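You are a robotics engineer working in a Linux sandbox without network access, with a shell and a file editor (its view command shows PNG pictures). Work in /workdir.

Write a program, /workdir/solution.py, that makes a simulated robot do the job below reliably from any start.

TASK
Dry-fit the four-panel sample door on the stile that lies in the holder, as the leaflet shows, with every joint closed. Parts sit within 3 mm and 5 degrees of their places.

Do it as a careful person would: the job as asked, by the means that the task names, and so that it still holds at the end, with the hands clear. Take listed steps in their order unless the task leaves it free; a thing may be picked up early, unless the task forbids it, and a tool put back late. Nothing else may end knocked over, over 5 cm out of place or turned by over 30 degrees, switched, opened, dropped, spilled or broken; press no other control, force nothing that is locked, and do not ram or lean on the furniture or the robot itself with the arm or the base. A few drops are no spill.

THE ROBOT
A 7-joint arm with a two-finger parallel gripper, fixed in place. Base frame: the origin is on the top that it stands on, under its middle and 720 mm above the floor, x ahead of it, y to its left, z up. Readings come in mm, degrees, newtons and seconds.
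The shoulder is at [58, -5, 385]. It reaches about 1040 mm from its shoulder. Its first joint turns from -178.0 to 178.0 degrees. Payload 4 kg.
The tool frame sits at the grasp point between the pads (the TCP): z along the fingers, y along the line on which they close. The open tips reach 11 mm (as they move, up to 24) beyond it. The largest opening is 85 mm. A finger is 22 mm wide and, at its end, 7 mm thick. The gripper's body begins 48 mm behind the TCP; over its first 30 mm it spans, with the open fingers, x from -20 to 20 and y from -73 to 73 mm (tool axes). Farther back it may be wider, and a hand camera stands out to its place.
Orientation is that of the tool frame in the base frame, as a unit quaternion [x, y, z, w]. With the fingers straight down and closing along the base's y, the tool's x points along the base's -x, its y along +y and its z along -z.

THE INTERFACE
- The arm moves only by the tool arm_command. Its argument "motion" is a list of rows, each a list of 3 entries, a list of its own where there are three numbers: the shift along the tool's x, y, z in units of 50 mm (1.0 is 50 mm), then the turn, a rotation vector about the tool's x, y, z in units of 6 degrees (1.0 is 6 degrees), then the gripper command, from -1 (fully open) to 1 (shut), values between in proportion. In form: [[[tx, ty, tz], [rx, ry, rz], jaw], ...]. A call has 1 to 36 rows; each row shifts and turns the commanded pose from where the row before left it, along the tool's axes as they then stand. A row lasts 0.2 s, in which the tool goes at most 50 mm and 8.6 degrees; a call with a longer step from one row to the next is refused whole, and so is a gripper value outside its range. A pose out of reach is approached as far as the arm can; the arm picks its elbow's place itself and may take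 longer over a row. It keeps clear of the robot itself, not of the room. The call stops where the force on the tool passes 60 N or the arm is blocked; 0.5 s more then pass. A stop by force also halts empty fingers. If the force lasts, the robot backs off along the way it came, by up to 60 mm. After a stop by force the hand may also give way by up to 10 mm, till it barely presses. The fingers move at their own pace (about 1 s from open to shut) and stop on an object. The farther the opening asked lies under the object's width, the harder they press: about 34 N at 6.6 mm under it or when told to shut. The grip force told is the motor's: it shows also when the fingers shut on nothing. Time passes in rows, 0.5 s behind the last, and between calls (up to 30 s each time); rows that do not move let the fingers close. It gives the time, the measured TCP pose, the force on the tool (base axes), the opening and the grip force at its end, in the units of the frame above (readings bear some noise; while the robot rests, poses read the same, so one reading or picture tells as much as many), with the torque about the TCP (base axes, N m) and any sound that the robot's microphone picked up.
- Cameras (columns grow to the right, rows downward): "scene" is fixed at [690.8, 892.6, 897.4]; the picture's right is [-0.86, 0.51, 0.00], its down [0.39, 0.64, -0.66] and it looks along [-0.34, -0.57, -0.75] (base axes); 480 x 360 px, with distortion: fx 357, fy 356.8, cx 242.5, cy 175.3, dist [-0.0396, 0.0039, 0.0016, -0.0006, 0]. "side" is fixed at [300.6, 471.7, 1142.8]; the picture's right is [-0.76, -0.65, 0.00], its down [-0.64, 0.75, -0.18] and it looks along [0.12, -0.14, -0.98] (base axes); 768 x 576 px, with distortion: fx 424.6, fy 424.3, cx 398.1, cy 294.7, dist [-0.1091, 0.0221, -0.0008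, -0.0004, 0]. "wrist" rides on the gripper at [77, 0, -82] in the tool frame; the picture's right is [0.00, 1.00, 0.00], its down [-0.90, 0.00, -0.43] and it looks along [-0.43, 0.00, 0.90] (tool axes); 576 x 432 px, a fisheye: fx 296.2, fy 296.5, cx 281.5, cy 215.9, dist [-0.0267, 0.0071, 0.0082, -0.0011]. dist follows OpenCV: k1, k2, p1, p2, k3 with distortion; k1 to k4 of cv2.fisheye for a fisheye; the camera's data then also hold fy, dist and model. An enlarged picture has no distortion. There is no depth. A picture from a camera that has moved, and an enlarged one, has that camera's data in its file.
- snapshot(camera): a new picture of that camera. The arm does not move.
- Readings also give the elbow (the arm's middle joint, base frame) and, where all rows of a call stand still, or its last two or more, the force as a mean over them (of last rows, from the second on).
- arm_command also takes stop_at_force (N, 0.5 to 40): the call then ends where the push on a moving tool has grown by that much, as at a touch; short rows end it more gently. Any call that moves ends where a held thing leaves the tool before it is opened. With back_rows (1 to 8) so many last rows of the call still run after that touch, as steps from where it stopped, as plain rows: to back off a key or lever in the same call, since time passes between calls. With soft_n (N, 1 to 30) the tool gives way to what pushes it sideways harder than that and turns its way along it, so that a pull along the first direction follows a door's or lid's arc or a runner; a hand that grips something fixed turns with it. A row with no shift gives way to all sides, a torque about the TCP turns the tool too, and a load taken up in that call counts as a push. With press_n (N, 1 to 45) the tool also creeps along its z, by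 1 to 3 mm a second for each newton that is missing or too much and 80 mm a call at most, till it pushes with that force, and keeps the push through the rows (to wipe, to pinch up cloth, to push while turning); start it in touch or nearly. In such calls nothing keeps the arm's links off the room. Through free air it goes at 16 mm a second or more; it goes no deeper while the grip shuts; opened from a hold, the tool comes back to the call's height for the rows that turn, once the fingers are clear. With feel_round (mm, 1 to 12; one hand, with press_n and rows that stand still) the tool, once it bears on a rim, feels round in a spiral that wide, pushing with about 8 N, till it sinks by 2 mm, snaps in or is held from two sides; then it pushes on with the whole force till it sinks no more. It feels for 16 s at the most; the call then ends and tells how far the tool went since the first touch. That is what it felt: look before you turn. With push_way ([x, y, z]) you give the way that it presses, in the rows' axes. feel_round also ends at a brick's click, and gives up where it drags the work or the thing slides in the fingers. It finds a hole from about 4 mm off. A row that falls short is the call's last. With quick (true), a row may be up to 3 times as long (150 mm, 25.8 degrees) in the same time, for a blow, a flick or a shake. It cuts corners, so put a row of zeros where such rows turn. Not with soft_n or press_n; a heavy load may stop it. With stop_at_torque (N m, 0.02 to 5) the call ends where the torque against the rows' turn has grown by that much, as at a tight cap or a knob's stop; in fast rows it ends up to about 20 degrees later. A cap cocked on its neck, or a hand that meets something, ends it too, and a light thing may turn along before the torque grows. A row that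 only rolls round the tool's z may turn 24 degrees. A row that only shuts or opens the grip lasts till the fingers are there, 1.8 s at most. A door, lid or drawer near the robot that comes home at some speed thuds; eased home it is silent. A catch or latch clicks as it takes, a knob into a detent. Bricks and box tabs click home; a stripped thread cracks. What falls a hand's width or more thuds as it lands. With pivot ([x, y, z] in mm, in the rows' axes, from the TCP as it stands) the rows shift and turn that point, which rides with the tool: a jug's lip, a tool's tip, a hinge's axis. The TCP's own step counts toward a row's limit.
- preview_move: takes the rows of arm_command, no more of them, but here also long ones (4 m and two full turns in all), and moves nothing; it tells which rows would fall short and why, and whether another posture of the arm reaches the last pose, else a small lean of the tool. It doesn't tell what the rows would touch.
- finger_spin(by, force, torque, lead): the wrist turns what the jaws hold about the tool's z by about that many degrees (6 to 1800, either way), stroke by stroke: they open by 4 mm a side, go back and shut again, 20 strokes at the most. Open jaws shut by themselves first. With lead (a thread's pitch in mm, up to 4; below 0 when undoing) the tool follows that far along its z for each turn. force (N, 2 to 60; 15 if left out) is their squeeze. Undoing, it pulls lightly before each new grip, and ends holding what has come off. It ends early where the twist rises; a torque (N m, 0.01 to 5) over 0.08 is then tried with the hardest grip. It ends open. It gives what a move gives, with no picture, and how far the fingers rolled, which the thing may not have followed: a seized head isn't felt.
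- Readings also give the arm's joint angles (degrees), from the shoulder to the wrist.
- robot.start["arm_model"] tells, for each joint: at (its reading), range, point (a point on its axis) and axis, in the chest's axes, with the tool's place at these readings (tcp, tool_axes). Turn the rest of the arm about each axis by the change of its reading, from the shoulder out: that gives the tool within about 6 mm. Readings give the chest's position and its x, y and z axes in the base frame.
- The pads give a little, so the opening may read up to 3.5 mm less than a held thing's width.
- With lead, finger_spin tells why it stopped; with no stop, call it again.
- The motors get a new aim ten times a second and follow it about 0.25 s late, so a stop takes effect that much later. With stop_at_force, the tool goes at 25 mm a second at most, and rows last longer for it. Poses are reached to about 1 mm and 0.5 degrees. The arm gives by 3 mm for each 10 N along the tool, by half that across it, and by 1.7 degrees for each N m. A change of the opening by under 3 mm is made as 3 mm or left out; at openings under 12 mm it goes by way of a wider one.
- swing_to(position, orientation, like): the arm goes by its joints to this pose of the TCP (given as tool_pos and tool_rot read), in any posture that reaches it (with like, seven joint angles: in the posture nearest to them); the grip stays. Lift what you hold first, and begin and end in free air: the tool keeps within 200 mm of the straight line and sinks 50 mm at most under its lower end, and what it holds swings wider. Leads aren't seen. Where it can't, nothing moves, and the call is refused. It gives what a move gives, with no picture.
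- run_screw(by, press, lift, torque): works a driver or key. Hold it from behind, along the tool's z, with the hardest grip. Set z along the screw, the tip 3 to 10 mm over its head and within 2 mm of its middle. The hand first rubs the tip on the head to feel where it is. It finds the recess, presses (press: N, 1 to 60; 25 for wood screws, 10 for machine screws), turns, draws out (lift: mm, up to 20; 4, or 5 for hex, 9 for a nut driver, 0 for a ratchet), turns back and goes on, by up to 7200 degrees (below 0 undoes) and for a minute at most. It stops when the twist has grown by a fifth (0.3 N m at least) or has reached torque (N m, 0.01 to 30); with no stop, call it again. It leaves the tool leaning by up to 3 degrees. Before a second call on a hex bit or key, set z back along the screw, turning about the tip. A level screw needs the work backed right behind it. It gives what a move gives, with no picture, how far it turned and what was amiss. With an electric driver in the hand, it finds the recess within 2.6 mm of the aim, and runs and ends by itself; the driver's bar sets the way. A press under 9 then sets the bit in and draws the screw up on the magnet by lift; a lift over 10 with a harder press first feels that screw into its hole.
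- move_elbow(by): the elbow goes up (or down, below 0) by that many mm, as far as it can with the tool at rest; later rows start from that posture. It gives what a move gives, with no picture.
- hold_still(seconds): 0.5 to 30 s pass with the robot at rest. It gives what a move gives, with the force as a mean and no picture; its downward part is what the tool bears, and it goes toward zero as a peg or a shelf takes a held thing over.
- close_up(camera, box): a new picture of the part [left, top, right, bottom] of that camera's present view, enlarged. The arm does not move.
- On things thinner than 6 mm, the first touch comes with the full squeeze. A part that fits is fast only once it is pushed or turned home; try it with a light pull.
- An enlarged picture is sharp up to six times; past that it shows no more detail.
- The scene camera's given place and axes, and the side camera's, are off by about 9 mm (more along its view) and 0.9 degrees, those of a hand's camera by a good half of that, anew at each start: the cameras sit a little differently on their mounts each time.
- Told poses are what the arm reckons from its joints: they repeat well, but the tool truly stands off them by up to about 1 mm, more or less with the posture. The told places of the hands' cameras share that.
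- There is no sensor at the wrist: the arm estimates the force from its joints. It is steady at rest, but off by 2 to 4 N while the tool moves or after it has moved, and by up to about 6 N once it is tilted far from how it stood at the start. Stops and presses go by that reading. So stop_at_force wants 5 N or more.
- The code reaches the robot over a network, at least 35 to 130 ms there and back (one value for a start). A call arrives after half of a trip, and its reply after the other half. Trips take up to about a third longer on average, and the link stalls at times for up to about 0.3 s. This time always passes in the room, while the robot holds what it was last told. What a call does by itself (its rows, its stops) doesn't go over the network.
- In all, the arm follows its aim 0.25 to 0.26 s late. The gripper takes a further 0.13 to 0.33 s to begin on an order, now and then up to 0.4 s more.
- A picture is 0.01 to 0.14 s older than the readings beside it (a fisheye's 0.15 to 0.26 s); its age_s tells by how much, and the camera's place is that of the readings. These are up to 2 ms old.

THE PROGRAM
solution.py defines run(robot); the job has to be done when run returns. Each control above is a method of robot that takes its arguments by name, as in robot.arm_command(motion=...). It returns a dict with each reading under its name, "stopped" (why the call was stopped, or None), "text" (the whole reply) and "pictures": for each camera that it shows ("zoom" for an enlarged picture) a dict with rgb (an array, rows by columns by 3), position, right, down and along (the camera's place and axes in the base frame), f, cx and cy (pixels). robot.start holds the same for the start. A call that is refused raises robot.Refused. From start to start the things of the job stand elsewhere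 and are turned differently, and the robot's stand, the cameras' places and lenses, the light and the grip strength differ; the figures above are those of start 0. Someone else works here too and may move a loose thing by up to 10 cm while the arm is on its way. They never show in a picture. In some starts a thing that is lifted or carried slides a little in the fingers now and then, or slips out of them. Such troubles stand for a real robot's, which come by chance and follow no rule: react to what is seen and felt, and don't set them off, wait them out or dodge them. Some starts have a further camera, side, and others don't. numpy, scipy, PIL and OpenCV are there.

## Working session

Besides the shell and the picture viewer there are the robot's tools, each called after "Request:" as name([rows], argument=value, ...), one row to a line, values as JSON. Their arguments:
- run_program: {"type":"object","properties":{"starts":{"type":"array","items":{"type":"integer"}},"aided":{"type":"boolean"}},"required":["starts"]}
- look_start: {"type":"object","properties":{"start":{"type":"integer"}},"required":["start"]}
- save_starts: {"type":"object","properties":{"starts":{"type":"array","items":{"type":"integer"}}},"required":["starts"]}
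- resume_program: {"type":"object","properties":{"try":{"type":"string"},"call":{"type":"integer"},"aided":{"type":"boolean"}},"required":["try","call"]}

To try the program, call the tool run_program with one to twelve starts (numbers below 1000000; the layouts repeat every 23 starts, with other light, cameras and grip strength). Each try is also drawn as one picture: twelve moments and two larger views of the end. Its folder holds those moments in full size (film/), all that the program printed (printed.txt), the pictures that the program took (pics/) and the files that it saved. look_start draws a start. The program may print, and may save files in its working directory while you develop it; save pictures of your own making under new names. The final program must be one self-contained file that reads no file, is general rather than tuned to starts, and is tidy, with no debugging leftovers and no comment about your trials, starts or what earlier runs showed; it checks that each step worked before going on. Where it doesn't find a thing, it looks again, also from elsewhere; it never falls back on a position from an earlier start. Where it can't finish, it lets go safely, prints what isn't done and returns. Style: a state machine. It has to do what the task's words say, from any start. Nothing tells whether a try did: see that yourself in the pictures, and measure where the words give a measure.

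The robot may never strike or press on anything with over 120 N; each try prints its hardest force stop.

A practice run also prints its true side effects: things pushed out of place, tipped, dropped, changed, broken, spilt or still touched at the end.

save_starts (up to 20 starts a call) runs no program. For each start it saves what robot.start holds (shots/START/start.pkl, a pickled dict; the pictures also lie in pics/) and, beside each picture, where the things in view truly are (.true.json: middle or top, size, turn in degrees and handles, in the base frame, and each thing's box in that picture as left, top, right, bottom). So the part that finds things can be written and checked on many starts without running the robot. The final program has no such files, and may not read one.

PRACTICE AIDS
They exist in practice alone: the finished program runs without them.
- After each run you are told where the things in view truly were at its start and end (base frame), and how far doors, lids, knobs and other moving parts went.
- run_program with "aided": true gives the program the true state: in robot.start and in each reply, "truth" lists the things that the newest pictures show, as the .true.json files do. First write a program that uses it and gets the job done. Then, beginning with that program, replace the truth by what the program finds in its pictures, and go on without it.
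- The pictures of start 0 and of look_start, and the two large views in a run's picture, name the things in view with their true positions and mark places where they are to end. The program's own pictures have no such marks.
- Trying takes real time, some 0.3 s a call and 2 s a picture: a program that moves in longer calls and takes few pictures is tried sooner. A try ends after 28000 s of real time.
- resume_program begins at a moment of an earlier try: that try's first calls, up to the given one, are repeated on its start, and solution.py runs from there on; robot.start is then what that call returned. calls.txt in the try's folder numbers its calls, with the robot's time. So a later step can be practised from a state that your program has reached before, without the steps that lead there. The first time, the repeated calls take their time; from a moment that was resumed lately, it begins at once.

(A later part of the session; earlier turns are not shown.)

```bash
cd /workdir && for s in 191 193; do echo "#### $s"; n=$(grep -n '^== APPROACH.*stile' runs/071_start$s/log.txt | head -1 | cut -d: -f1); grep -c BLOCKED runs/071_start$s/log.txt; tail -n +$n runs/071_start$s/log.txt | grep -E '^== (APPROACH|PARK|SET_DOWN|RECOVER|LOWER|SURVEY|PRESS)|BLOCKED|higher end|^gap|seated|^felt|TROUBLE' | sed 's/  */ /g; s/\(\.[0-9]\)[0-9]*/\1/g' | sed 's/^\(== [A-Z_]* [a-z ]* [0-9.]*\).*/\1/' | cut -c1-120 | head -70; done
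```

```text
#### 191
11
== APPROACH top stile 
 higher end -4.0 [-0.0 0.2 20.2 0.3 0.0 0.1]
BLOCKED at [ 0.3 -0.4 16.6 -0.0 0.1 -0.0] 16.3 [ 1.6 -0.1 10.5]
 higher end -3.2 [ 0.6 -0.3 20.9 -0.0 -0.0 0.0]
BLOCKED at [ 1.1 -0.1 16.5 0.0 0.3 -0.0] 16.3 [ 1.0 -0.5 8.8]
 higher end -4.1 [ 0.2 0.3 19.8 0.0 -0.1 -0.0]
BLOCKED at [-0.1 -0.3 16.7 -0.0 0.2 -0. ] 16.3 [ 1.1 -0.7 8.3]
 higher end -3.6 [ 1.4 0.1 20.3 -0.0 0.0 0.1]
BLOCKED at [ 1.4 -0.3 16.6 -0.0 0.2 0.0] 16.3 [ 0.5 -1.2 8.7]
 higher end 1.0 [ 0.7 1.7 21.6 -0.3 -0.9 0.1]
BLOCKED at [ 0.7 1.7 21.6 -0.3 -0.9 0.1] 24.3 [ 1.6 -1.6 0.6]
 higher end -3.1 [ 0.4 -1.1 20.8 -0.1 -0.0 -0.1]
BLOCKED at [-0.0 -1.7 16.4 -0.0 0.2 -0.2] 16.3 [-0.4 -0.2 9.1]
 higher end -3.9 [-1.1 0.3 20.2 -0.4 -0.0 0.2]
BLOCKED at [-0.6 -0.2 16.4 -0.3 0.3 0.2 ] 16.3 [ 2.2 -0.5 8.2]
BLOCKED at [-0.4 0.8 24.5 -0.1 0.2 -0.1] 24.3 [ 0.7 -0.5 8.6]
 higher end 1.1 [ 1.4 -2.1 21.2 -0.0 -1.1 -0.1]
BLOCKED at [ 1.4 -2.1 21.2 -0.0 -1.1 -0.1] 24.3 [0.7 0.4 0.0]
 higher end -3.1 [-1.5 0.5 20.9 -0.2 -0.0 0.1]
BLOCKED at [-1.9 -0.8 16.3 -0.3 0.2 0.1] 16.3 [ 0.0 -2.2 8.7]
 higher end 1.3 [ 2.3 -0.0 21.1 -0.5 1.2 0.0]
BLOCKED at [ 2.3 -0.0 21.1 -0.5 1.2 0.0] 24.3 [ 2.3 -0.8 -1.0]
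== PARK top stile 
== LOWER top stile 
seated at [ 0.3 -0.3 14.3 -0.0 -0.0 0.2] [-0.2 0.5 -1.4] stopped in row 2: the force on the tool changed by as much as w
== APPROACH top stile 
 higher end -2.4 [-0.0 -0.5 21.5 0.4 0.0 -0.0]
 higher end -2.7 [-0.2 0.3 12.3 0.0 0.3 -0.0]
== LOWER top stile 
seated at [-0.3 0.1 0.4 -0.0 0.3 -0.0] [ 1.6 -0.2 10.4] stopped in row 5: the force on the tool changed by as much as wa
gap [2. 1.4] 
== PRESS top stile 
felt -170.0 0.2 23.9 [-1.2 -0.3 3.5] stopped in row 7: the force on the tool changed by as much as was asked; the comman
felt 180.0 0.2 0.0 [-0.2 -0.2 1.6] stopped in row 7: the force on the tool changed by as much as was asked; the commande
gap [2.6 2.4] 0.2
#### 193
22
== APPROACH top stile 
 higher end 0.2 [-0.0 0.2 21.1 0.0 0.9 -0.1]
BLOCKED at [-0.0 0.2 21.1 0.0 0.9 -0.1] 24.3 [-0.8 0.2 -2.5]
 higher end 0.5 [ 0.5 0.2 21.3 0.0 0.9 0.0]
BLOCKED at [ 0.5 0.2 21.3 0.0 0.9 0.0] 24.3 [-1.6 -0.7 -2.1]
 higher end 0.5 [-0.2 0.3 21.7 0.0 0.8 -0.1]
BLOCKED at [-0.2 0.3 21.7 0.0 0.8 -0.1] 24.3 [-1.7 0.6 -1.3]
 higher end 0.8 [ 2.0 -0.0 21.6 0.1 0.9 0.0]
BLOCKED at [ 2.0 -0.0 21.6 0.1 0.9 0.0] 24.3 [-0.9 -0.7 -1.9]
 higher end 0.5 [ 0.5 0.7 21.2 -0.5 0.9 -0.0]
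BLOCKED at [ 0.5 0.7 21.2 -0.5 0.9 -0.0] 24.3 [-1.5 0.1 -1.8]
BLOCKED at [ 0.4 -1.7 23.4 -0.1 0.1 0.2] 24.3 [-0.8 -1.6 4.6]
 higher end -2.4 [-0.3 0.4 21.0 0.0 -0.2 -0.0]
BLOCKED at [-0.8 -0.8 16.2 0.0 -0.0 -0.0] 16.3 [-2.1 -0.2 8.8 ]
BLOCKED at [ 0.2 1.4 24.6 -0.1 0.0 -0.0] 24.3 [-1.4 -0.9 8.0]
BLOCKED at [ 0.4 -1.9 24.5 -0.0 -0.1 0.0] 24.3 [-0.9 -1.3 7.0]
 higher end -3.4 [-1.5 0.4 20.5 -0.3 -0.0 0.1 ]
BLOCKED at [-1.7 -0.2 15.9 -0.1 0.2 0.0] 16.3 [-1.4 -0.8 7.0]
 higher end 0.9 [ 2.0 0.3 21.1 -0.2 1.1 -0.0]
BLOCKED at [ 2.0 0.3 21.1 -0.2 1.1 -0.0] 24.3 [-2.6 0.4 -2.3 ]
== PARK top stile 
== LOWER top stile 
seated at [-0.0 -0.5 -0.2 0.1 -0.0 0.0] [-0.8 1.3 -3.2] stopped in row 4: the force on the tool changed by as much as wa
== APPROACH top stile 
 higher end -2.7 [ 0.5 -0.4 21.2 -0.1 -0.0 -0.1]
BLOCKED at [ 0.0 -1.2 16.7 -0.3 -0.0 -0.1] 16.3 [-1.6 -0.9 7.3]
 higher end -3.1 [-0.9 0.0 20.6 -0.1 -0.1 0.0]
BLOCKED at [-0.6 -0.6 16.3 -0.2 -0.1 0.0] 16.3 [-2.2 -0.1 7.2]
 higher end -2.9 [ 0.3 -0. 21.1 -0.1 -0.0 0.0]
BLOCKED at [-0.1 -1.0 16.2 -0.2 0.0 0.1] 16.3 [-1.4 -1.2 7.3]
 higher end -2.3 [-1.9 -0.3 21.2 0.0 -0.1 0.0]
BLOCKED at [-1.6 -1.1 16.5 -0.0 -0.2 0.0] 16.3 [-2.2 -1.8 10.2 ]
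 higher end -3.1 [-0.0 0.5 21.0 -0.3 -0.0 -0.0]
BLOCKED at [-0.4 0.4 16.3 -0.1 -0.0 0.0] 16.3 [-1.5 0.4 6.6]
BLOCKED at [ 0.3 -2.4 23.8 -0.1 0.1 -0.0] 24.3 [-2.0 -1.9 7.2]
 higher end -3.7 [ 0.3 -0.0 20.5 -0.0 0. 0.0]
BLOCKED at [ 0.6 -0.6 15.8 -0.0 0.0 -0. ] 16.3 [-0.6 -0.9 5.0]
BLOCKED at [-0.1 0.6 24.3 -0.1 -0.1 -0.0] 24.3 [-3.2 -1.8 7.0]
BLOCKED at [-0.0 -2.0 23.8 0.1 0. -0.0] 24.3 [-1.5 -0.6 2.8]
 higher end 0.6 [ 1.0 -0.2 20.1 -0.1 1.3 0.0]
BLOCKED at [ 1.0 -0.2 20.1 -0.1 1.3 0.0] 24.3 [-0.9 0.2 -3.1 ]
 higher end -2.8 [-2.1 0.1 21.0 0.3 -0.1 0.0]
BLOCKED at [-2.1 -1. 16.0 0.2 -0.0 0.1] 16.3 [-3.8 -0.8 7.0]
== PARK top stile 
== LOWER top stile 
seated at [-0.0 -0.4 -0.3 -0.1 0.2 -0.1] [-2.1 2.8 3.6] stopped in row 5: the force on the tool changed by as much as wa
== APPROACH top stile 
 higher end -3.0 [ 0.0 -0.1 21.2 -0.1 0. -0.0]
 higher end -3.7 [-0.3 -0.0 12.3 -0.2 0.0 -0.0]
== LOWER top stile 
seated at [-0.2 -0.1 0.3 0.1 -0.0 -0.1] [-1.8 -0.5 9.1] stopped in row 5: the force on the tool changed by as much as wa
gap [1.1 0.8] 
== PRESS top stile 
felt -170.0 -0.0 23.9 [ 0. 0.7 -0.2] stopped in row 6: the force on the tool changed by as much as was asked; the comman
felt 180.0 -0.0 0.0 [ 0. -0.7 -1.3] stopped in row 7: the force on the tool changed by as much as was asked; the command
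gap [2.4 1.7] 0.1
```

```bash
cd /workdir && for s in 191 193; do echo "#### $s"; grep -n "top stile'" runs/071_start$s/log.txt | sed "s/.*('top stile'/('top stile'/" | cut -c1-100; grep -A1 '^== APPROACH top stile' runs/071_start$s/log.txt | grep ^plan | sed 's/  */ /g' | cut -c1-220; done; grep -n 'stile' src/e_bench.py src/f_plan.py | cut -c1-170; n=$(grep -n '^== APPROACH.*stile' runs/071_start191/log.txt | head -1 | cut -d: -f1); tail -n +$n runs/071_start191/log.txt | grep -v 'steer\|^swing\|^leg' | head -48 | sed 's/  */ /g; s/\(\.[0-9][0-9]\)[0-9]*/\1/g' | cut -c1-190
```

```text
#### 191
plan 12.2 [ 5. 0. 16. 179. 0. -19.] 1 26.0 open 42.0 aside 0 short 0 seat [308. -68. 212. 0. -0. 45.] tilts 12.056417567303853 11.992816646229086
plan 7.9 [ 10. -0. 14. -0. -155. -0.] 1 26.0 open 42.0 aside 0 short 0 seat [308. -68. 212. 0. -0. 45.] tilts 25.219257080232133 24.99281659802183
#### 193
plan 7.9 [ -4. 0. 16. 179. -0. 16.] 1 26.0 open 42.0 aside 0 short 0 seat [265. 220. 212. 0. 0. 90.] tilts 11.595825354681478 10.015133798341196
plan 8.9 [ -5. -0. 16. 0. 168. 0.] 1 26.0 open 42.0 aside 0 short 0 seat [265. 220. 212. 0. 0. 90.] tilts 11.925568720930933 12.015131658191128
plan 4.9 [ 6. -0. 16. -0. -165. -0.] 1 26.0 open 42.0 aside 0 short 0 seat [265. 220. 212. 0. 0. 90.] tilts 15.246770752889697 14.984887066896983
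src/e_bench.py:43:    """A piece of the door, with its seat in the frame of the stile in the holder."""
src/e_bench.py:49:        self.tenoned = kind in ("rail", "stile")
src/e_bench.py:50:        self.twins = HALF_TURNS[:1 if kind == "stile" else 2 if size in ("wide", "narrow") else 4]
src/e_bench.py:115:        tips = self.shape.high[2] - {"panel": 32, "muntin": 21, "stile": 27}[self.kind]
src/e_bench.py:118:            if x <= (0 if self.kind == "stile" else half - 24):
src/e_bench.py:128:        ends = (1, -1) if self.kind == "stile" else (1,)
src/e_bench.py:151:        farthest = {"rail": RAIL / 2 - 8, "stile": 80}.get(self.kind, half.max() - 16)
src/e_bench.py:181:    return parts + [Part(6, "stile", "top", TOP_STILE, 0, STILE_HEIGHT + RAIL)]
src/e_bench.py:232:        """Find the stile in the holder, and which way round it lies."""
src/e_bench.py:234:            stile = raised(holder, STILE_TOP - STILE_HEIGHT / 2)
src/e_bench.py:235:            fits = [Fit([view], STILE_IN_HOLDER, stile, (6, 6, 5, 0.5, 0.5, 1)) for view in views]
src/e_bench.py:261:        flat = self.laid_out("stile") + self.laid_out("muntin")[::-1]
src/e_bench.py:263:            outline, least = (STILE_OUTLINE, 0.65) if part.kind == "stile" else (MUNTIN_OUTLINE[part.size], 0.75)
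src/e_bench.py:341:            if part.kind == "stile":
src/e_bench.py:366:                              "stile": ((), (UPRIGHT, ON_END, ON_SIDE))}[part.kind]
src/e_bench.py:404:def mortise_contrast(view, stile):
src/e_bench.py:407:    points = [apply(stile, np.column_stack([side * x, 0 * x, 0 * x + 12])) for side in (1, -1)]
== APPROACH top stile (step 6) 1086.1 [-16.3, 19.5, -1.5, 94.9, -9.4, 83.0, 152.7]
plan 12.2 [ 5. 0. 16. 179. 0. -19.] 1 26.0 open 42.0 aside 0 short 0 seat [308. -68. 212. 0. -0. 45.] tilts 12.05 11.99
 fit [ 0.39 -0.8 0.86 0.09 0.06 -0.31] sup [1. 1. 1. 1. 1. 1.] seen [ 11. 174. 13. 175. 11. 87.] score 1.0 #161
groove 38.64
== GRASP top stile (step 6) 1103.2 [-19.8, 10.0, 4.6, 103.9, -13.4, 63.0, -105.2]
 fit [ 0.01 -0.51 -0.08 0.04 -0.07 -0.03] sup [1. 1. 1. 1. 1. 1.] seen [11. 96. 21. 96. 13. 57.] score 1.0 #162
opening 25.9 force [ 0.13 -0.84 1.48] off [-0.53 0.77 0.34 -0.29 0.03 0.31]
 fit [ 0.01 -0.5 0.26 0.02 -0.07 -0.11] sup [1. 1. 1. 1. 1. 1.] seen [ 0. 42. 37. 41. 19. 22.] score 1.0 #163
 in hand [ 0.59 0.35 0.49 0.37 -0.04 0.13]
== CARRY top stile (step 6) 1124.0 [-42.4, 45.5, -10.6, 127.0, -34.3, 7.7, -66.8]
== ALIGN top stile (step 6) 1134.0 [-23.5, 12.0, -23.1, 123.9, 16.4, 54.9, 34.5]
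 fit [-0.02 -1.02 0.16 0.04 0.08 0.23] sup [1. 1. 1. 1. 1. 1.] seen [ 0. 43. 36. 41. 18. 22.] score 1.0 #164
 in hand [ 0.58 -0.66 0.64 0.41 0.04 0.37]
 fit [ 0.48 -0.51 -0.71 -0.12 0.03 0.07] sup [0.72 0.79 0.89 0.81 0.76 0.88] seen [ 99. 168. 75. 134. 39. 94.] score 0.77 #165
 fit [ 1.67 -0.74 0.36 0.05 0.08 0.13] sup [0.94 0.86 0.84 0.93 0.93 0.91] seen [167. 284. 96. 122. 47. 198.] score 0.88 #166
 fit [-0.01 -0.22 0.94 0.01 0.04 -0.4 ] sup [0.99 0.98 0.99 0.98 1. 1. ] seen [ 0. 44. 38. 43. 19. 21.] score 0.97 #167
 fit [-0.07 0.05 0.4 0.26 -0.09 0.07] sup [1. 0.99 1. 0.99 1. 1. ] seen [ 46. 58. 133. 54. 145. 56.] score 0.99 #168
 in hand [ 0.5 -0.84 1.98 0.68 -0. 0.04]
== ENTER top stile (step 6) 1160.4 [-24.3, 13.1, -24.3, 125.6, 17.9, 52.2, 33.1]
 fit [-0. 0.06 -0.66 0. -0. -0.14] sup [1. 0.99 0.99 0.98 1. 1. ] seen [ 0. 44. 36. 42. 18. 21.] score 0.97 #169
 fit [ 0.64 -0.02 0.4 -0.03 -0.07 0.07] sup [1. 0.99 1. 0.99 1. 1. ] seen [ 46. 58. 129. 54. 150. 55.] score 1.0 #170
 in hand [ 1.13 -0.8 1.72 0.65 -0.08 -0.03]
 higher end -4.02 [-0.04 0.21 20.26 0.33 0.01 0.19]
BLOCKED at [ 0.31 -0.41 16.67 -0.02 0.13 -0.03] 16.3 [ 1.68 -0.12 10.51]
== BACK_OFF top stile (step 6) 1177.1 [-24.4, 16.0, -25.5, 127.3, 21.3, 48.7, 28.6]
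== ALIGN top stile (step 6) 1179.4 [-26.1, 12.5, -26.4, 125.0, 18.0, 53.5, 32.9]
 fit [-0.03 0.4 -1.04 -0.02 0.21 0.09] sup [1. 1. 1. 1. 1. 1.] seen [ 0. 42. 35. 40. 18. 22.] score 1.0 #171
 in hand [ 1.1 -0.39 0.69 0.63 0.13 0.06]
 fit [ 0.35 -0.02 -1.09 -0.11 -0.02 0.13] sup [0.82 0.84 0.88 0.84 0.84 0.84] seen [ 95. 162. 79. 130. 38. 94.] score 0.85 #172
 fit [ 1.68 -1.04 0.27 -0.21 0.06 0.25] sup [0.96 0.86 0.81 0.96 0.94 0.93] seen [167. 281. 95. 120. 47. 195.] score 0.88 #173
 fit [-0.02 -0.76 -1.2 0.03 0.11 -0.2 ] sup [0.99 0.97 0.97 0.97 1. 1. ] seen [ 0. 47. 37. 46. 18. 22.] score 0.93 #174
 fit [-0.16 -0.15 -0.26 -0.3 -0.12 0.04] sup [1. 0.98 0.99 0.97 1. 1. ] seen [ 47. 61. 163. 57. 150. 57.] score 0.98 #175
 in hand [ 0.91 -1.28 -0.78 0.37 0.12 -0.09]
== ENTER top stile (step 6) 1192.0 [-28.3, 13.3, -29.1, 125.1, 18.7, 53.2, 31.9]
 fit [ 0.01 0.19 -0.01 -0. -0.04 -0.05] sup [0.99 0.98 0.99 0.98 1. 1. ] seen [ 0. 46. 39. 45. 19. 22.] score 0.97 #176
 fit [ 0.02 -0.07 -0.06 -0.17 -0.05 0.01] sup [1. 0.99 1. 0.99 1. 1. ] seen [ 47. 60. 157. 57. 152. 56.] score 0.99 #177
 in hand [ 0.94 -1.15 -0.85 0.19 0.04 -0.13]
 higher end -3.2 [ 0.6 -0.35 20.98 -0.07 -0.03 0.08]
BLOCKED at [ 1.18 -0.1 16.5 0.09 0.38 -0.09] 16.3 [ 1.04 -0.5 8.81]
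== BACK_OFF top stile (step 6) 1208.8 [-26.4, 16.4, -28.0, 126.6, 21.4, 49.9, 28.4]
== ALIGN top stile (step 6) 1211.2 [-28.1, 12.9, -28.8, 124.3, 18.1, 54.7, 32.7]
 fit [-0.02 0.43 -1.08 -0.01 0.11 0.2 ] sup [0.99 0.99 1. 0.99 1. 1. ] seen [ 0. 45. 39. 43. 20. 23.] score 0.99 #178
 in hand [ 0.92 -0.72 -1.93 0.18 0.14 0.07]
 fit [ 0.5 -0.1 -0.85 -0.07 0.02 -0. ] sup [0.76 0.71 0.68 0.71 0.78 0.92] seen [ 89. 155. 78. 125. 37. 91.] score 0.72 #179
 fit [ 1.72 -0.74 0.31 -0. 0.07 0.16] sup [0.94 0.85 0.82 0.94 0.92 0.92] seen [167. 284. 96. 122. 47. 198.] score 0.88 #180
 fit [-0. -0.21 1.43 0. 0. -0.03] sup [1. 1. 1. 1. 1. 1.] seen [ 0. 44. 38. 42. 19. 22.] score 1.0 #181
 fit [-0.28 -0.01 0.11 -0.05 -0.02 0.01] sup [1. 1. 1. 1. 1. 1.] seen [ 46. 59. 162. 56. 146. 60.] score 1.0 #182
 in hand [ 0.64 -0.94 -0.38 0.14 0.13 0.04]
```

```bash
cd /workdir && sed -n 376,402p src/h_job.py; sed -n 1,125p src/e_bench.py
```

```text
            return self.not_there()
        part.pose = fit.pose
        tool = part.pose @ offset
        arm.follow([withdrawn(tool, 50), tool], step=10, stop_at_force=Steering.TOUCH)
        if norm(between(tool, arm.pose)[:3]) > 5:
            note("MET", between(tool, arm.pose).round(1), arm.force, arm.stopped)
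            raise Trouble("the hand met something on its way down")
        arm.follow([raised(arm.aim, 1.5)] * bool(arm.stopped), rest=0)
        arm.grip(0)
        note("opening", arm.opening, "force", arm.force, "off", between(tool, arm.pose).round(2))
        if not plan.grip.holds(arm.opening):
            raise Trouble("the grip missed")
        part.held = shift(y=plan.aside) @ inverse(arm.pose) @ part.pose
        if not self.look_in_hand(1.0 if part.astray else 0.3):
            part.held = None
            raise Trouble("the part is not in the fingers as it should be")
        arm.move(raised(arm.aim, 35), step=5, stop_at_force=20)
        part.failures.pop()
        return State.CARRY

    def look_in_hand(self, slide=1.0):
        """Find how the part sits in the fingers, where it may have slid or swung; False if it doesn't show."""
        part, arm, grip = self.part, self.arm, self.plan.grip
        view = arm.close_up(apply(arm.pose @ part.held, part.shape.points), 18)
        tool = view.hand
        closing, plumb = np.eye(3)[grip.axis], np.abs((tool @ part.held)[2, :3])
        spread = np.r_[np.maximum(2 - 0.8 * closing, 4 * plumb), 2.5 * closing + (1 - closing) * (0.7 - 0.3 * plumb)]


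# ----------------------------------------------------------------------------
# The parts of the door and where things are on the bench
# ----------------------------------------------------------------------------

HALF_TURNS = [np.eye(4), spin(x=180), spin(z=180), spin(y=180)]
TURNED_OVER = {0: spin(z=180), 2: spin(x=180)}      # swaps the sides at the two ends of an axis
UPRIGHT, ON_END, ON_SIDE = np.eye(4), spin(y=90), spin(x=90)
cost_of = operator.attrgetter("cost")


@dataclasses.dataclass(eq=False)
class Grip:
    """The tool in a part's frame, and the part's axis and width between the fingers."""
    cost: float
    pose: np.ndarray
    axis: int
    width: float

    def holds(self, opening):
        return self.width - 4.5 < opening < self.width + 2.5

    def opening(self, extra=0.0):
        """An opening that leaves the fingers well clear of the part."""
        return min(self.width + (24 if self.width > 35 else 16) + extra, Arm.FULL_OPENING)


@dataclasses.dataclass(eq=False)
class Place:
    """The seat, a slot or a spot: a level frame under a part, and the part's pose in that frame."""
    cost: float
    kind: str
    site: np.ndarray
    rest: np.ndarray

    @property
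    def target(self):
        return self.site @ self.rest


class Part:
    """A piece of the door, with its seat in the frame of the stile in the holder."""

    def __init__(self, step, kind, size, shape, x, z):
        self.step, self.kind, self.size, self.shape = step, kind, size, shape
        self.name = f"{size} {kind} (step {step})"
        self.seat = shift(x, 0, z)
        self.tenoned = kind in ("rail", "stile")
        self.twins = HALF_TURNS[:1 if kind == "stile" else 2 if size in ("wide", "narrow") else 4]
        self.gates = self.find_gates()
        self.clear = self.gates[0] + (0 if self.tenoned else TENON)     # the height at which it clears the door
        self.last = None        # its pose in the base frame when that was last known
        self.known = False
        self.held = None        # its pose in the tool frame, while it is in the fingers
        self.astray = False     # it no longer stands as it was laid out
        self.fitted = False
        self.failures = []      # tool poses from which taking it did not work out

    @property
    def pose(self):
        return self.last if self.known else None

    @pose.setter
    def pose(self, pose):
        self.known = pose is not None
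        self.last = pose if self.known else self.last

    def find_gates(self):
        """The heights over its seat at which it has to find an opening."""
        if self.tenoned:
            return [TENON, TENON - GROOVE_DEPTH]
        shoulder = STILE_HEIGHT / 2 + RAIL - self.seat[2, 3] - self.shape.low[2]
        return [shoulder] + [shoulder - GROOVE_DEPTH] * (self.kind == "muntin")

    def change_places(self, other):
        """Let two pieces of the same shape stand for each other."""
        self.pose, self.astray, other.pose, other.astray = other.pose, other.astray, self.pose, self.astray

    def has_failed(self, tool):
        """Whether taking it from about this pose has gone wrong more than once."""
        twists = [between(tool, failure) for failure in self.failures]
        return sum(norm(twist[:3]) < 15 and norm(twist[3:]) < 12 for twist in twists) > 1

    def turn_in(self, fit):
        """The half turn that sets a fit right, if the part has one groove and that shows on its other side."""
        across, doubt = {"wide": (0, 2), "narrow": (0, 2), "top": (2, 8)}.get(self.size, (None, None))
        return TURNED_OVER[across] if doubt and groove_evidence(fit, across) < -doubt else None

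    def pose_in(self, fit):
        turn = self.turn_in(fit)
        return fit.pose if turn is None else fit.pose @ turn

    def likeliest(self, pose):
        """The pose or its reverse, end for end: the one in which the ends have moved less since they were seen."""
        ends = np.outer((-1, 1), (self.shape.high[0], 0, 0))
        return min((pose, pose @ spin(z=180)), key=lambda end: norm(apply(end, ends) - apply(self.last, ends)).sum())

    def resting(self, turn):
        """Its pose over a level frame on which it rests, turned so."""
        return raised(turn, -apply(turn, self.shape.corners())[:, 2].min())

    def settled(self, pose):
        """The nearest pose in which it lies flat on the bench."""
        up = pose[:3, np.abs(pose[2, :3]).argmax()]
        lean = np.degrees(np.cross(up * np.sign(up[2]), (0, 0, 1)))
        return shift(*pose[:2, 3]) @ self.resting(spin(*lean) @ shift(*-pose[:3, 3]) @ pose)

    def fitting_grips(self):
        """Ways to hold it while it goes into the door."""
        if self.kind == "rail":
            return [Grip((lean + 28) / 5, shift(z=RAIL / 2 - 12) @ hand_down(side, lean), 0, RAIL_WIDTH[self.size])
                    for lean in (-28, -18, -8, 4) for side in (-90, 90)] + self.any_grips()
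        half, width = self.shape.high[0], 2 * self.shape.high[1]
        tips = self.shape.high[2] - {"panel": 32, "muntin": 21, "stile": 27}[self.kind]
        grips = []
        for lean, x in itertools.product((0, 10, 15, 20, 25, 30, -12), (0, 15, 24, 31, 38, 45)):
            if x <= (0 if self.kind == "stile" else half - 24):
                pose = shift(x, 0, tips) @ hand_down(0, lean) @ shift(z=-finger_reach(width))
                end_hidden = apply(pose, HAND_CAMERA)[0] < half + 8
                cost = abs(lean) / 8 + x / 20 + 3 * end_hidden
                grips += [Grip(cost, turn @ pose, 1, width) for turn in (UPRIGHT, spin(z=180))]
        return grips

    def sides(self):
```

```bash
cd /workdir && sed -n 184,348p src/e_bench.py; sed -n 400,440p src/e_bench.py
```

```text
class Bench:
    """What is known of the things on the bench."""

    ON_BENCH = (4, 4, 1.5, 0.2, 0.2, 2)         # how far off the first guess of a pose may be
    IN_SLOT = (1.5, 1.5, 1, 0.7, 0.7, 0.7)

    def __init__(self):
        self.parts = door_parts()
        self.door = None
        self.calibrated = False
        self.fixtures = {ROBOT_PLATE: np.eye(4)}
        self.survey = None
        self.level = None       # the cells of the survey where a part could be put down

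    def things(self, *without):
        """Shapes and poses of all that is known, without some parts or shapes."""
        known = list(self.fixtures.items())
        if self.door is not None:
            known += [(STILE, self.door), (HOLDER, at_height(self.door, 0))]
        known += [(p.shape, p.pose) for p in self.parts if p.pose is not None and p not in without]
        return [(shape, pose) for shape, pose in known if shape not in without]

    def near(self, point, *without, within=260):
        return [(shape, pose) for shape, pose in self.things(*without)
                if shape.distance(apply(inverse(pose), [point]))[0] < within]

    def rails(self):
        return [part for part in self.parts if part.kind == "rail"]

    def loose(self):
        return [part for part in self.parts if not part.fitted]

    def laid_out(self, kind):
        return [part for part in self.loose() if part.kind == kind and not part.astray]

    def way_in(self, part):
        """Shapes and poses that fill the room which a part needs over its seat."""
        return [(part.shape, raised(self.door @ part.seat, up)) for up in np.arange(0, part.clear + 40, 20)]

    def in_the_way(self, part, things, within):
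        """The other loose parts that are within some distance of (shape, pose) things, the nearest first."""
        gaps = {other: clearance(other.shape, other.pose, things, within + 1) for other in self.loose()
                if other is not part and other.pose is not None}
        return sorted((other for other in gaps if gaps[other] < within), key=gaps.get)

    # -- finding things as they are laid out

    def find_door(self, views, middle):
        """Find the stile in the holder, and which way round it lies."""
        for _, holder in Survey(views, middle, 400).candidates(HOLDER_OUTLINE, 3):
            stile = raised(holder, STILE_TOP - STILE_HEIGHT / 2)
            fits = [Fit([view], STILE_IN_HOLDER, stile, (6, 6, 5, 0.5, 0.5, 1)) for view in views]
            fits = [Fit(fit.views, STILE, fit.pose, (1.5, 1.5, 1.5, 0.3, 0.3, 0.3), [(HOLDER, holder)]) for fit in fits]
            fits = [fit for fit in fits if fit.score > 0.85 and fit.count > 300]
            darker = sum(mortise_contrast(fit.views[0], fit.pose) for fit in fits)
            if abs(darker) > 20:
                x, y, _ = np.mean([fit.pose[:3, 3] for fit in fits], 0)
                self.door = shift(x, y, STILE_TOP - STILE_HEIGHT / 2) @ spin(z=yaw_of(holder) + 180 * (darker < 0))
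                return True
        return False

    def find_loose_parts(self, views):
        """Find the parts that stand in their racks or on the bench; those that are gone have no pose."""
        self.survey = survey = Survey(views, self.door[:3, 3], 700)
        self.fixtures[LEAFLET] = find_leaflet(survey)
        for shape, pose in self.things(*self.loose(), BLOCK, STAND):
            survey.claim(shape, pose)
        before = {part: part.pose for part in self.loose() if not part.astray}
        for part in before:
            part.pose = None
        for part in self.loose():
            if part.pose is not None and self.in_sight(part.shape, part.pose):
                fit = Fit(views, part.shape, part.pose, np.repeat((2, 1), 3), self.near(part.pose[:3, 3], part))
                note("still there", part.name, round(fit.score, 2), fit.count)
                part.pose = None if fit.score < 0.55 else part.pose
        self.find_rack("rail", BLOCK, BLOCK_OUTLINE, [shift(0, y, 34 - TENON) for y in BLOCK_SLOTS])
        self.find_rack("panel", STAND, STAND_OUTLINE, [shift(0, y, SLOT_FLOOR) for y in STAND_SLOTS])
        flat = self.laid_out("stile") + self.laid_out("muntin")[::-1]
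        for part in flat:
            outline, least = (STILE_OUTLINE, 0.65) if part.kind == "stile" else (MUNTIN_OUTLINE[part.size], 0.75)
            places = [self.along_door(pose) @ part.resting(UPRIGHT) for _, pose in survey.candidates(outline, 12)
                      if survey.stands_free(part.shape, pose)]
            part.pose = self.best_place(part.shape, before[part], places[:4], least)
        for part, pose in before.items():
            if part.pose is None and pose is not None and not self.in_sight(part.shape, pose):
                part.pose = pose
        self.level = survey.bare | survey.cover([(p.shape, p.pose) for p in flat if p.pose is not None], margin=4)

    def in_sight(self, shape, pose):
        """Whether the survey shows enough of a place to tell if a thing is there."""
        others = self.near(pose[:3, 3], shape)
        return sum(len(Probe(view, shape, pose, others, 1).index) for view in self.survey.views) > len(shape.points) / 4

    def find_rack(self, kind, rack, outline, slots):
        places = [pose for _, pose in self.survey.candidates(outline, 3)]
        pose = self.best_place(rack, self.fixtures.pop(rack, None), places, 0.55)
        if pose is not None:
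            self.fixtures[rack] = pose
            self.share_out(self.laid_out(kind), [pose @ slot for slot in slots])

    def along_door(self, pose):
        """The pose, turned end for end if its x runs against that of the door."""
        return pose @ spin(z=180 * opposed(pose, self.door))

    def best_place(self, shape, before, places, least):
        """The place that shows the shape most surely, or where it was before if that is out of sight."""
        if before is not None and not self.in_sight(shape, before):
            return before
        fits = [Fit(self.survey.views, shape, pose, self.ON_BENCH, self.near(pose[:3, 3]))
                for pose in [before] + places if pose is not None and self.in_sight(shape, pose)]
        best = max(fits, key=lambda fit: (fit.score + fit.support[:2].min() - 0.8) * np.sqrt(fit.count), default=None)
        note("place", [(round(f.score, 2), f.support[:2].round(2), f.count) for f in fits])
        if best is None or best.score < least:
            return None
        self.survey.claim(shape, best.pose)
        return best.pose

    def share_out(self, parts, slots):
        """Tell which of the parts stands in which slot of a rack."""
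        if not parts:
            return
        fits = {shape: [Fit(self.survey.views, shape, raised(slot, shape.high[2]), self.IN_SLOT, self.near(slot[:3, 3]))
                        for slot in slots] for shape in {part.shape for part in parts}}
        scores = np.array([[(fit.score + fit.support[0]) / 2 for fit in fits[part.shape]] for part in parts])
        note("slots", scores.round(2).tolist())
        for i, j in zip(*linear_sum_assignment(-scores)):
            shape, pose = parts[i].shape, fits[parts[i].shape][j].pose
            if scores[i, j] > 0.68 and not self.in_the_way(parts[i], [(shape, pose)], -3):
                parts[i].pose = pose

    # -- finding a part that lies anyhow

    def guess_fallen(self, part, survey, count, close_ups=(), searched=()):
        """Poses of a part that would account for the wood that shows where none should."""
        racks = [(shape, pose) for shape, pose in self.things() if shape in (HOLDER, BLOCK, STAND)]
        others = [(shape, pose) for shape, pose in self.things() if shape in (LEAFLET, ROBOT_PLATE)]
        parts = self.things(part, HOLDER, *self.fixtures)
        maps = wood_maps(survey, parts, racks, others + [(ROBOT_POSTS, np.eye(4))])
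        hull = Hull(survey, maps, self.things(part) + [(COLUMN, shift(*place[:2])) for place in searched])
        return hull.search(part.shape, count, [Contours(view) for view in close_ups])

    def find_fallen(self, part, views, middle):
        """Find a part in close pictures of a place, trying it with each of its sides up."""
        guesses = views and self.guess_fallen(part, Survey(views + self.survey.views, middle, 450), 3, views)
        if not guesses:
            return
        long = np.eye(3)[part.shape.high.argmax()]
        rolls = {"panel": (0,), "muntin": (0, 90)}.get(part.kind, (0, 90, 180, 270)[:8 // max(len(part.twins), 2)])
        others = self.near(guesses[0][:3, 3], part)
        fits = [Fit(views, part.shape, guess @ spin(*(roll * long)), np.r_[4, 4, 4, 2.5 + 4 * long], others)
                for guess in guesses for roll in rolls]
        note("fallen", [(round(f.score, 2), f.count) for f in fits])
        best = max(fits, key=lambda fit: (fit.score - 0.5) * fit.count)
        best = Fit(views, part.shape, best.pose, np.r_[2, 2, 2, 1 + long], others)
        if best.score > 0.65 and best.support[:3].min() > 0.57 and self.could_rest(part, best.pose):
            note("found", twist_of(best.pose).round(1), best.score, best.support.round(2), fit=best)
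            pose = part.pose_in(best)
            if part.kind == "stile":
                pose = self.along_door(pose) if part.last is None else part.likeliest(pose)
            part.pose, part.astray = pose, True

    def could_rest(self, part, pose):
        """Whether a part in this pose would be borne by something, and not be sunk into the bench or other parts."""
        lowest = apply(pose, part.shape.points)[:, 2].min()
        door, body = self.things(*self.loose(), *self.fixtures), apply(pose, part.shape.body(300))
                    costs[norm(middles - middle) < 110] = np.inf
        return spots


def mortise_contrast(view, stile):
    """How much darker the groove is where only this way round would have mortises."""
    x = np.r_[np.linspace(-166, -152, 6), np.linspace(-28, -4, 10)]
    points = [apply(stile, np.column_stack([side * x, 0 * x, 0 * x + 12])) for side in (1, -1)]
    seen = view.sees(points[0], []) & view.sees(points[1], [])
    if not seen.any():
        return 0.0
    mortise, groove = (view.sample(view.project(p[seen]), 0.7).mean() for p in points)
    return float(groove - mortise)


def groove_evidence(fit, across):
    """Above zero if a part's one groove shows on the side where its fit has it, below zero if on the other.

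    across is the part's axis that runs from that side to the other.
    """
    evidence, turned = 0.0, fit.pose @ TURNED_OVER[across]
    for view, (sign, pose) in itertools.product(fit.views, ((1, fit.pose), (-1, turned))):
        probe = Probe(view, fit.shape, pose, fit.others, 4)
        points = np.abs(fit.shape.points[probe.index])
        depths = fit.shape.high[across] - points[:, across]
        in_groove = (points[:, 1] < GROOVE / 2 + 0.1) & (depths < GROOVE_DEPTH + 0.1)
        evidence += sign * (probe.match(np.zeros(6), 1.0)[1][in_groove] - 0.2).sum()
    note("groove", evidence)
    return evidence
```

```bash
cd /workdir && for s in 191 193; do echo "#### $s"; grep -n "^\[('" runs/071_start$s/log.txt | sed "s/:.*('top stile/ ('top stile/" | cut -c1-100; done; echo; for d in runs/06[0-8]_*; do [ -f $d/log.txt ] && echo "$d $(grep -c 'BLOCKED.*16.3 \[' $d/log.txt)"; done | awk '$2>2'; echo; for d in runs/06[3-9]* runs/070*; do echo "$(basename $d):$(wc -l < $d/calls.txt)"; done | tr '\n' ' '
```

```text
#### 191
59 ('top stile (step 6)', [696.0, 486.6, 13.0, -0.4, -0.9, 134.9])]
232 ('top stile (step 6)', [695.3, 485.9, 14.4, -0.4, -0.9, 135.0])]
287 ('top stile (step 6)', None)]
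333 ('top stile (step 6)', [389.1, -142.3, 18.4, -0.1, 0.4, -135.0])]
#### 193
58 ('top stile (step 6)', [144.7, 885.4, 12.9, -0.2, -1.0, 180.0])]
630 ('top stile (step 6)', [144.1, 885.1, 13.6, -0.1, -0.9, 180.0])]
648 ('top stile (step 6)', None)]


063_start173:375 064_start173:376 065_start173:378 066_start173:348 067_start116:1328 067_start12:1381 067_start127:1351 067_start134:830 067_start173:1190 067_start24:969 067_start33:840 067_start35:639 068_start104:700 068_start116:726 068_start127:575 068_start173:1114 068_start64:778 068_start77:916 068_start81:641 068_start93:704 069_start184:545 069_start185:509 069_start186:537 069_start187:510 069_start188:539 069_start189:526 069_start190:524 069_start191:956 069_start192:535 069_start193:1005 069_start194:524 069_start195:526 070_start196:546 070_start197:720 070_start198:601 070_start199:587 070_start200:510 070_start201:577 070_start202:585 070_start203:638 070_start204:699 070_start205:565 070_start206:504 070_start207:513 
```

```bash
cd /workdir && for s in 191 193; do echo "#### $s"; grep -n '^survey\|^place\|^hunt\|^found' runs/071_start$s/log.txt | sed 's/np.float64//g; s/array//g; s/  */ /g' | cut -c1-230 | head -24; done; cat dev/replay.py | head -50; cat dev/t91.py | head -40
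```

```text
#### 191
51:survey #13
52:place [(0.81, ([0.84, 0.78]), 1404), (0.66, ([0.74, 0.44]), 1477), (0.68, ([0.76, 0.47]), 1399)]
54:place [(0.76, ([0.91, 0.73]), 3454), (0.76, ([0.91, 0.73]), 3452), (0.76, ([0.91, 0.73]), 3455)]
56:place [(0.91, ([0.77, 0.88]), 1228)]
57:place [(0.94, ([0.9 , 0.94]), 1638)]
58:place []
73:hunt short muntin (step 4) [ 353. -182. 21. -7. -12. -135.] #14
87:hunt short muntin (step 4) [503. -30. 21. -2. -6. 46.] #15
90:found [ 530.9 -84.6 13.8 -0. -0.2 -145.3] 0.977900001321407 [0.91 0.99 0.98 1. 0.95 0.98] #16
225:survey #51
227:place [(0.97, ([0.97, 1. ]), 1388), (0.97, ([0.97, 0.99]), 1388), (0.97, ([0.97, 1. ]), 1388), (0.97, ([0.97, 1. ]), 1388)]
228:place [(0.75, ([0.9 , 0.71]), 3309), (0.75, ([0.9 , 0.72]), 3308), (0.75, ([0.9 , 0.72]), 3306), (0.75, ([0.9 , 0.72]), 3308)]
230:place [(0.9, ([0.71, 0.88]), 1240), (0.9, ([0.73, 0.88]), 1239), (0.43, ([0.69, 0.4 ]), 1620)]
231:place [(0.92, ([0.84, 0.92]), 1637)]
244:hunt wide rail (step 2) [ 353. -181. 28. -97. -45. -106.] #52
254:hunt wide rail (step 2) [ 41. -174. 29. 115. -13. 124.] #53
257:found [ 26.9 -162.3 13. 78.6 49.6 50.5] 0.9718914954814912 [0.98 0.98 0.95 0.96 0.98 0.99] #54
279:survey #56
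282:place [(1.0, ([1. , 0.99]), 794), (1.0, ([1. , 0.99]), 794), (1.0, ([1. , 0.99]), 795), (1.0, ([1. , 0.99]), 795)]
283:place [(0.71, ([0.88, 0.7 ]), 2276), (0.71, ([0.89, 0.69]), 2279), (0.71, ([0.88, 0.69]), 2282), (0.67, ([0.8 , 0.66]), 2226)]
285:place [(0.48, ([0.42, 0.54]), 380)]
286:place [(0.89, ([0.9 , 0.88]), 617)]
299:hunt top stile (step 6) [ 398. -133. 25. -1. -0. 44.] #57
302:found [ 389.1 -142.3 18.4 0.3 0.1 45. ] 0.9188913655267941 [1. 0.92 0.96 0.93 0.97 0.92] #58
#### 193
50:survey #13
51:place [(0.84, ([0.86, 0.83]), 1379), (0.37, ([0.33, 0.62]), 243), (0.6, ([0.89, 0.22]), 977)]
53:place [(0.72, ([0.88, 0.69]), 2777), (0.74, ([0.87, 0.72]), 2777), (0.74, ([0.46, 0.78]), 2786)]
55:place [(0.89, ([0.78, 0.86]), 1117)]
56:place [(0.41, ([0.67, 0.36]), 615)]
57:place [(0.94, ([0.89, 0.95]), 487), (0.94, ([0.89, 0.95]), 485)]
72:hunt long muntin (step 4) [366. 233. 17. -2. -1. -87.] #14
85:hunt long muntin (step 4) [ 372. 114. 64. -111. 91. 55.] #15
88:found [ 423.2 152.9 15. -130.1 -122.3 2. ] 0.915706963659614 [0.88 0.93 0.92 0.95 0.9 0.89] #16
626:survey #168
627:place [(0.99, ([1. , 0.98]), 1270), (0.99, ([1. , 0.98]), 1270), (0.99, ([1. , 0.98]), 1270), (0.99, ([1. , 0.98]), 1270)]
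628:place [(0.89, ([0.97, 0.88]), 2784), (0.89, ([0.97, 0.88]), 2783), (0.89, ([0.97, 0.88]), 2783), (0.89, ([0.97, 0.88]), 2783)]
629:place [(0.83, ([0.73, 0.82]), 1119)]
645:survey #169
646:place [(1.0, ([1., 1.]), 565), (1.0, ([1., 1.]), 564), (0.53, ([0.5 , 0.67]), 898)]
647:place [(0.91, ([0.84, 0.93]), 2136), (0.91, ([0.83, 0.93]), 2137), (0.91, ([0.83, 0.93]), 2137), (0.91, ([0.83, 0.93]), 2137)]
660:hunt top stile (step 6) [223. 223. 34. -7. -5. 91.] #170
673:hunt top stile (step 6) [338. 248. 75. 34. -5. -80.] #171
676:found [360.3 266.9 20. 5.1 5. 93.9] 0.9782210930958588 [0.87 0.98 1. 1. 1. 0.96] #172
# usage: replay.py RUN [solution file with notes]: feeds a try's pictures to the program again
import sys,os,glob,json,pickle,shutil
import numpy as np
from PIL import Image
RUN=sys.argv[1]
src=''.join(open(f).read() for f in sorted(glob.glob((sys.argv[2] if len(sys.argv)>2 else '/workdir/src')+'/[a-z]_*.py')))+open('/workdir/dev/note.py').read()
exec(compile(src,'sol','exec'),globals())
out='/workdir/replays/'+RUN; shutil.rmtree(out,ignore_errors=True); os.makedirs(out); os.chdir(out)
files=sorted(f for f in glob.glob('/workdir/runs/%s/pics/*.png'%RUN) if not os.path.basename(f).startswith('000'))
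def load(f):
    d=json.load(open(f[:-4]+'.json')); d['rgb']=np.array(Image.open(f).convert('RGB')); return d
class Rep:
    class Refused(Exception): pass
    def __init__(s):
        s.start=pickle.load(open('/workdir/shots/%s/start.pkl'%RUN.split('start')[1],'rb')); s.w=85.; s.k=0
    def reply(s,pose,stopped=None):
        a=s.job.arm; j=a.posture(pose)[0]
        return {'t':s.k,'tool_pos':pose[:3,3],'tool_rot':Rotation.from_matrix(pose[:3,:3]).as_quat(),'wrist_force':[0,0,0],'gripper_width':s.w,'stopped':stopped,'joint angles':j.round(),'elbow':[0,0,2000]}
    def arm_command(s,motion,**o):
        p=s.job.arm.aim
        for t,r,jaw in motion: p=p@pose_of(np.array(t)*50,np.array(r)*6)
        s.w=(1-jaw)/2*85
        if jaw==1 and s.job.plan is not None and (s.job.carrying() or any(f.name=='grasp' for f in __import__('traceback').extract_stack())): s.w=s.job.plan.grip.width
        s.last=p; return s.reply(p)
    def swing_to(s,position,orientation,like): return s.reply(pose_of(position,np.degrees(Rotation.from_quat(orientation).as_rotvec())))
    def hold_still(s,seconds): return s.reply(s.job.arm.pose)
    def picture(s,camera,name):
        if s.k>=len(files): note('OUT OF PICTURES'); os._exit(0)
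        f=files[s.k]; s.k+=1; d=load(f)
        if camera=='wrist': miss=norm(np.array(d['position'])-(s.job.arm.pose@s.job.arm.camera)[:3,3])
        else: miss=norm(np.array(d['position'])-s.start['pictures']['scene']['position'])
        if name not in f or miss>25:
            note('DIVERGED',f,camera,name,miss)
            if any(x.name=='look_round' for x in __import__('traceback').extract_stack()): s.k-=1; raise Skip()
            os._exit(0)
        return {'pictures':{name:d}}
    def snapshot(s,camera): return s.picture(camera,camera)
    def close_up(s,camera,box): return s.picture(camera,'zoom')
class Skip(BaseException): pass
_lr=Job.look_round
def lr(self,*a):
    try: return _lr(self,*a)
    except Skip: return []
Job.look_round=lr

if os.environ.get('HOOK'): exec(open(os.environ['HOOK']).read())
r=Rep(); r.job=Job(r); r.job.run()
exec(open('/workdir/dev/lib.py').read())
ims=[]
for n in map(int,sys.argv[2:]):
    d=loadfit(sys.argv[1],n); v=d['views'][0]
    im=draw(v,[(d['shape'],d['pose'])]); ims.append(cv2.resize(im,None,fx=min(430/im.shape[1],330/im.shape[0]),fy=min(430/im.shape[1],330/im.shape[0])))
    print(n,v.pose[:3,3],twist_of(d['pose']))
mont(ims,3)
```

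```bash
cd /workdir && sed -n 1,175p src/c_survey.py
```

```text
# ----------------------------------------------------------------------------
# Survey: finding things on the bench without a guess
# ----------------------------------------------------------------------------

class Survey:
    """Pictures laid flat onto level planes, in which the top outlines of things are sought."""

    CELL = 3.0
    BINS = 12

    def __init__(self, views, middle=(250, 0), half=900):
        self.views = views
        self.origin = np.asarray(middle[:2], float) - half
        steps = np.arange(0, 2 * half, self.CELL)
        self.grid = np.stack(np.meshgrid(steps, steps), -1) + self.origin
        self.planes = {}
        self.bench, self.bare = self.find_bench()
        self.open = self.bench & ~self.bare

    def flatten(self, view, z):
        """The picture as it falls on the plane at height z, and where that is valid."""
        points = np.dstack([self.grid, np.full(self.grid.shape[:2], z)])
        pixels = view.project(points)
        cells = np.clip(pixels, 0, view.size - 1).astype(int)
        valid = view.shows(pixels) & view.clear()[cells[..., 1], cells[..., 0]]
        return view.sample(pixels, 0.7), valid

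    def find_bench(self):
        """The cells within the bench top, and those where its green shows."""
        bare = np.zeros(self.grid.shape[:2], bool)
        for view in self.views:
            flat, valid = self.flatten(view, 0.0)
            bare |= valid & is_green(flat)
        bare = cv2.morphologyEx(bare.astype(np.uint8), cv2.MORPH_OPEN, np.ones((3, 3)))
        _, labels, stats, _ = cv2.connectedComponentsWithStats(bare)
        large = np.isin(labels, 1 + np.flatnonzero(stats[1:, cv2.CC_STAT_AREA] > 400))
        bench = np.zeros_like(bare)
        if large.any():
            cv2.fillConvexPoly(bench, cv2.convexHull(cv2.findNonZero(large.astype(np.uint8))), 1)
        return cv2.dilate(bench, np.ones((21, 21))) > 0, bare > 0

    def edges(self, z):
        """For each direction of a normal, how plainly the pictures show an edge at this height."""
        if z not in self.planes:
            angles = np.pi * np.arange(self.BINS) / self.BINS
            total = np.zeros((self.BINS, *self.grid.shape[:2]), np.float32)
            count = np.zeros(self.grid.shape[:2], np.float32)
            for view in self.views:
                flat, valid = self.flatten(view, z)
                gx, gy = (cv2.Sobel(flat, cv2.CV_32F, *axis) / 8 for axis in ((1, 0), (0, 1)))
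                xx, xy, yy = (gx * gx).sum(2), (gx * gy).sum(2), (gy * gy).sum(2)
                strength = np.sqrt(xx + yy)
                strength = valid * strength / (strength + 12) / (xx + yy + 1e-3)
                for k, angle in enumerate(angles):
                    agree = (xx - yy) * float(np.cos(2 * angle)) + 2 * xy * float(np.sin(2 * angle))
                    total[k] += np.maximum(agree * strength, 0)
                count += valid
            total /= np.maximum(count, 1)
            self.planes[z] = np.stack([cv2.GaussianBlur(t, (0, 0), 0.8) for t in total])
        return self.planes[z]

    def cells(self, points):
        return np.rint((np.asarray(points)[..., :2] - self.origin) / self.CELL).astype(np.int32)

    def cover(self, things, view=None, margin=0):
        """The cells that lie under things, or behind them as a picture has it."""
        covered = np.zeros(self.bare.shape, np.uint8)
        for corners in (apply(pose, solid) for shape, pose in things for solid in shape.solids):
            if view is not None:
                eye = view.pose[:3, 3]
                corners = eye + (corners - eye) * eye[2] / np.maximum(eye[2] - corners[:, 2:], 20)
            cv2.fillConvexPoly(covered, cv2.convexHull(self.cells(corners)), 1)
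        return cv2.dilate(covered, np.ones((2 * margin + 1,) * 2)) > 0

    def claim(self, shape, pose):
        """Leave the room that a known thing takes out of further searches."""
        self.open &= ~self.cover([(shape, pose)])

    def stands_free(self, shape, pose):
        """Whether the bench shows round most of a place, and not within it."""
        rim = np.array([(x, y, 0) for x in np.linspace(-1, 1, 9) for y in (-1, 1)] + [(-1, 0, 0), (1, 0, 0)])
        shares = []
        for points in (rim * (shape.high + 9), rim * (shape.high - 7)):
            columns, rows = np.clip(self.cells(apply(pose, points)), 0, len(self.bare) - 1).T
            shares.append(self.bare[rows, columns].mean())
        return shares[0] > 0.4 and shares[1] < 0.3

    def candidates(self, outline, count=4):
        """The likeliest places, as (score, pose on the bench), of an outline of (z, length, width, x, y)."""
        width = self.bare.shape[1]
        spots = np.flatnonzero(self.open)
        if not len(spots):
            return []
        sides = []
        for z, length, across, x, y in outline:
            for axis, (run, gap) in enumerate(((length, across), (across, length))):
                marks = np.linspace(-0.45, 0.45, int(np.clip(run / 14, 3, 14))) * run
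                points = np.array(list(itertools.product(marks, (-gap / 2, gap / 2))))
                sides.append((z, axis, (points[:, ::-1] if axis else points) + (x, y)))
        yaws = np.arange(0, 180, 1.5 if outline[0][1] > 300 else 3.0)
        best, best_yaw = np.zeros(len(spots)), np.zeros(len(spots))
        for yaw in yaws:
            sums, weights = np.zeros((2, len(spots)), np.float32), np.zeros(2)
            for z, axis, points in sides:
                normal = round((yaw + 90 * (1 - axis)) * self.BINS / 180) % self.BINS
                plane = self.edges(z)[normal].ravel()
                steps = np.rint(points @ spin(z=yaw)[:2, :2].T / self.CELL).astype(int) @ (1, width)
                for step in steps:
                    sums[axis] += plane.take(spots + step, mode="clip")
                weights[axis] += len(steps)
            score = np.sqrt(sums[0] * sums[1] / weights.prod())
            best_yaw[score > best] = yaw
            best = np.maximum(best, score)
        places, found = self.grid.reshape(-1, 2)[spots], []
        for _ in range(count):
            k = best.argmax()
            found.append((float(best[k]), shift(*places[k]) @ spin(z=best_yaw[k])))
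            best[norm(places - places[k]) < 15] = 0
        return found


class Contours:
    """The edges in a picture, as the distance from each pixel to the nearest one that runs in each direction."""

    BINS = 12

    def __init__(self, view):
        self.view = view
        smooth = cv2.GaussianBlur(view.rgb, (0, 0), 1.2)
        edges = cv2.Canny(smooth.astype(np.uint8), 14, 30, L2gradient=True) > 0
        gx, gy = (cv2.Sobel(smooth, cv2.CV_32F, *axis) for axis in ((1, 0), (0, 1)))
        doubled = np.degrees(np.arctan2(-2 * (gx * gy).sum(2), (gy * gy - gx * gx).sum(2)))
        self.distances = np.stack([
            cv2.distanceTransform((~edges | (np.abs(wrap(doubled - angle)) > 32)).astype(np.uint8), cv2.DIST_L2, 3)
            for angle in np.arange(self.BINS) * 360 / self.BINS])

    def agreement(self, shape, places, turns, slack):
        """For many poses of a shape, the share of its outline that has such an edge within about the slack."""
        view, some = self.view, slice(None, None, len(shape.points) // 90)
        local, axes = shape.points[some], turns.as_matrix().transpose(0, 2, 1)
        eyes = turns.inv().apply(view.pose[:3, 3] - places)
        fronts = (np.einsum("pfj,npj->npf", shape.faces[some], eyes[:, None] - local, optimize=True) > 0).sum(2)
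        pixels = view.project(local @ axes + places[:, None])
        along = view.project((local + shape.tangents[some]) @ axes + places[:, None]) - pixels
        bins = np.rint(np.arctan2(along[..., 1], along[..., 0]) * self.BINS / np.pi).astype(int) % self.BINS
        columns, rows = np.moveaxis(np.clip(pixels, 0, view.size - 1).astype(int), -1, 0)
        misses = self.distances[bins, rows, columns] * norm(eyes)[:, None] / view.focal[0]
        found = np.where(view.shows(pixels), np.exp(-misses / slack), 0.3)
        weights = np.choose(fronts, (0, 1, 0.3))
        return (found * weights).sum(1) / weights.sum(1)


class Hull:
    """The room over the bench, with the votes of the pictures on where a thing is.

    Each picture votes along its lines of sight: for, where it shows the colour of
    the thing, and against, where it shows the bench.
    """

    LAYER = 4.0
    LAYERS = 68

    def __init__(self, survey, maps, things=()):
        self.survey = survey
        self.size = np.array([survey.CELL, survey.CELL, self.LAYER])
        self.origin = np.r_[survey.origin, -self.LAYER / 2]
        self.votes = np.zeros((self.LAYERS, *survey.bare.shape), np.float32)
        for view, votes in zip(survey.views, maps):
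            x, y, z = (view.pose[:3, 3] - self.origin) / self.size
            for k, layer in enumerate(self.votes):
                scale = z / max(z - k, 5)
                warp = np.array([[scale, 0, x * (1 - scale)], [0, scale, y * (1 - scale)]])
                layer += cv2.warpAffine(votes, warp, layer.shape, flags=cv2.INTER_LINEAR | cv2.WARP_INVERSE_MAP)
```

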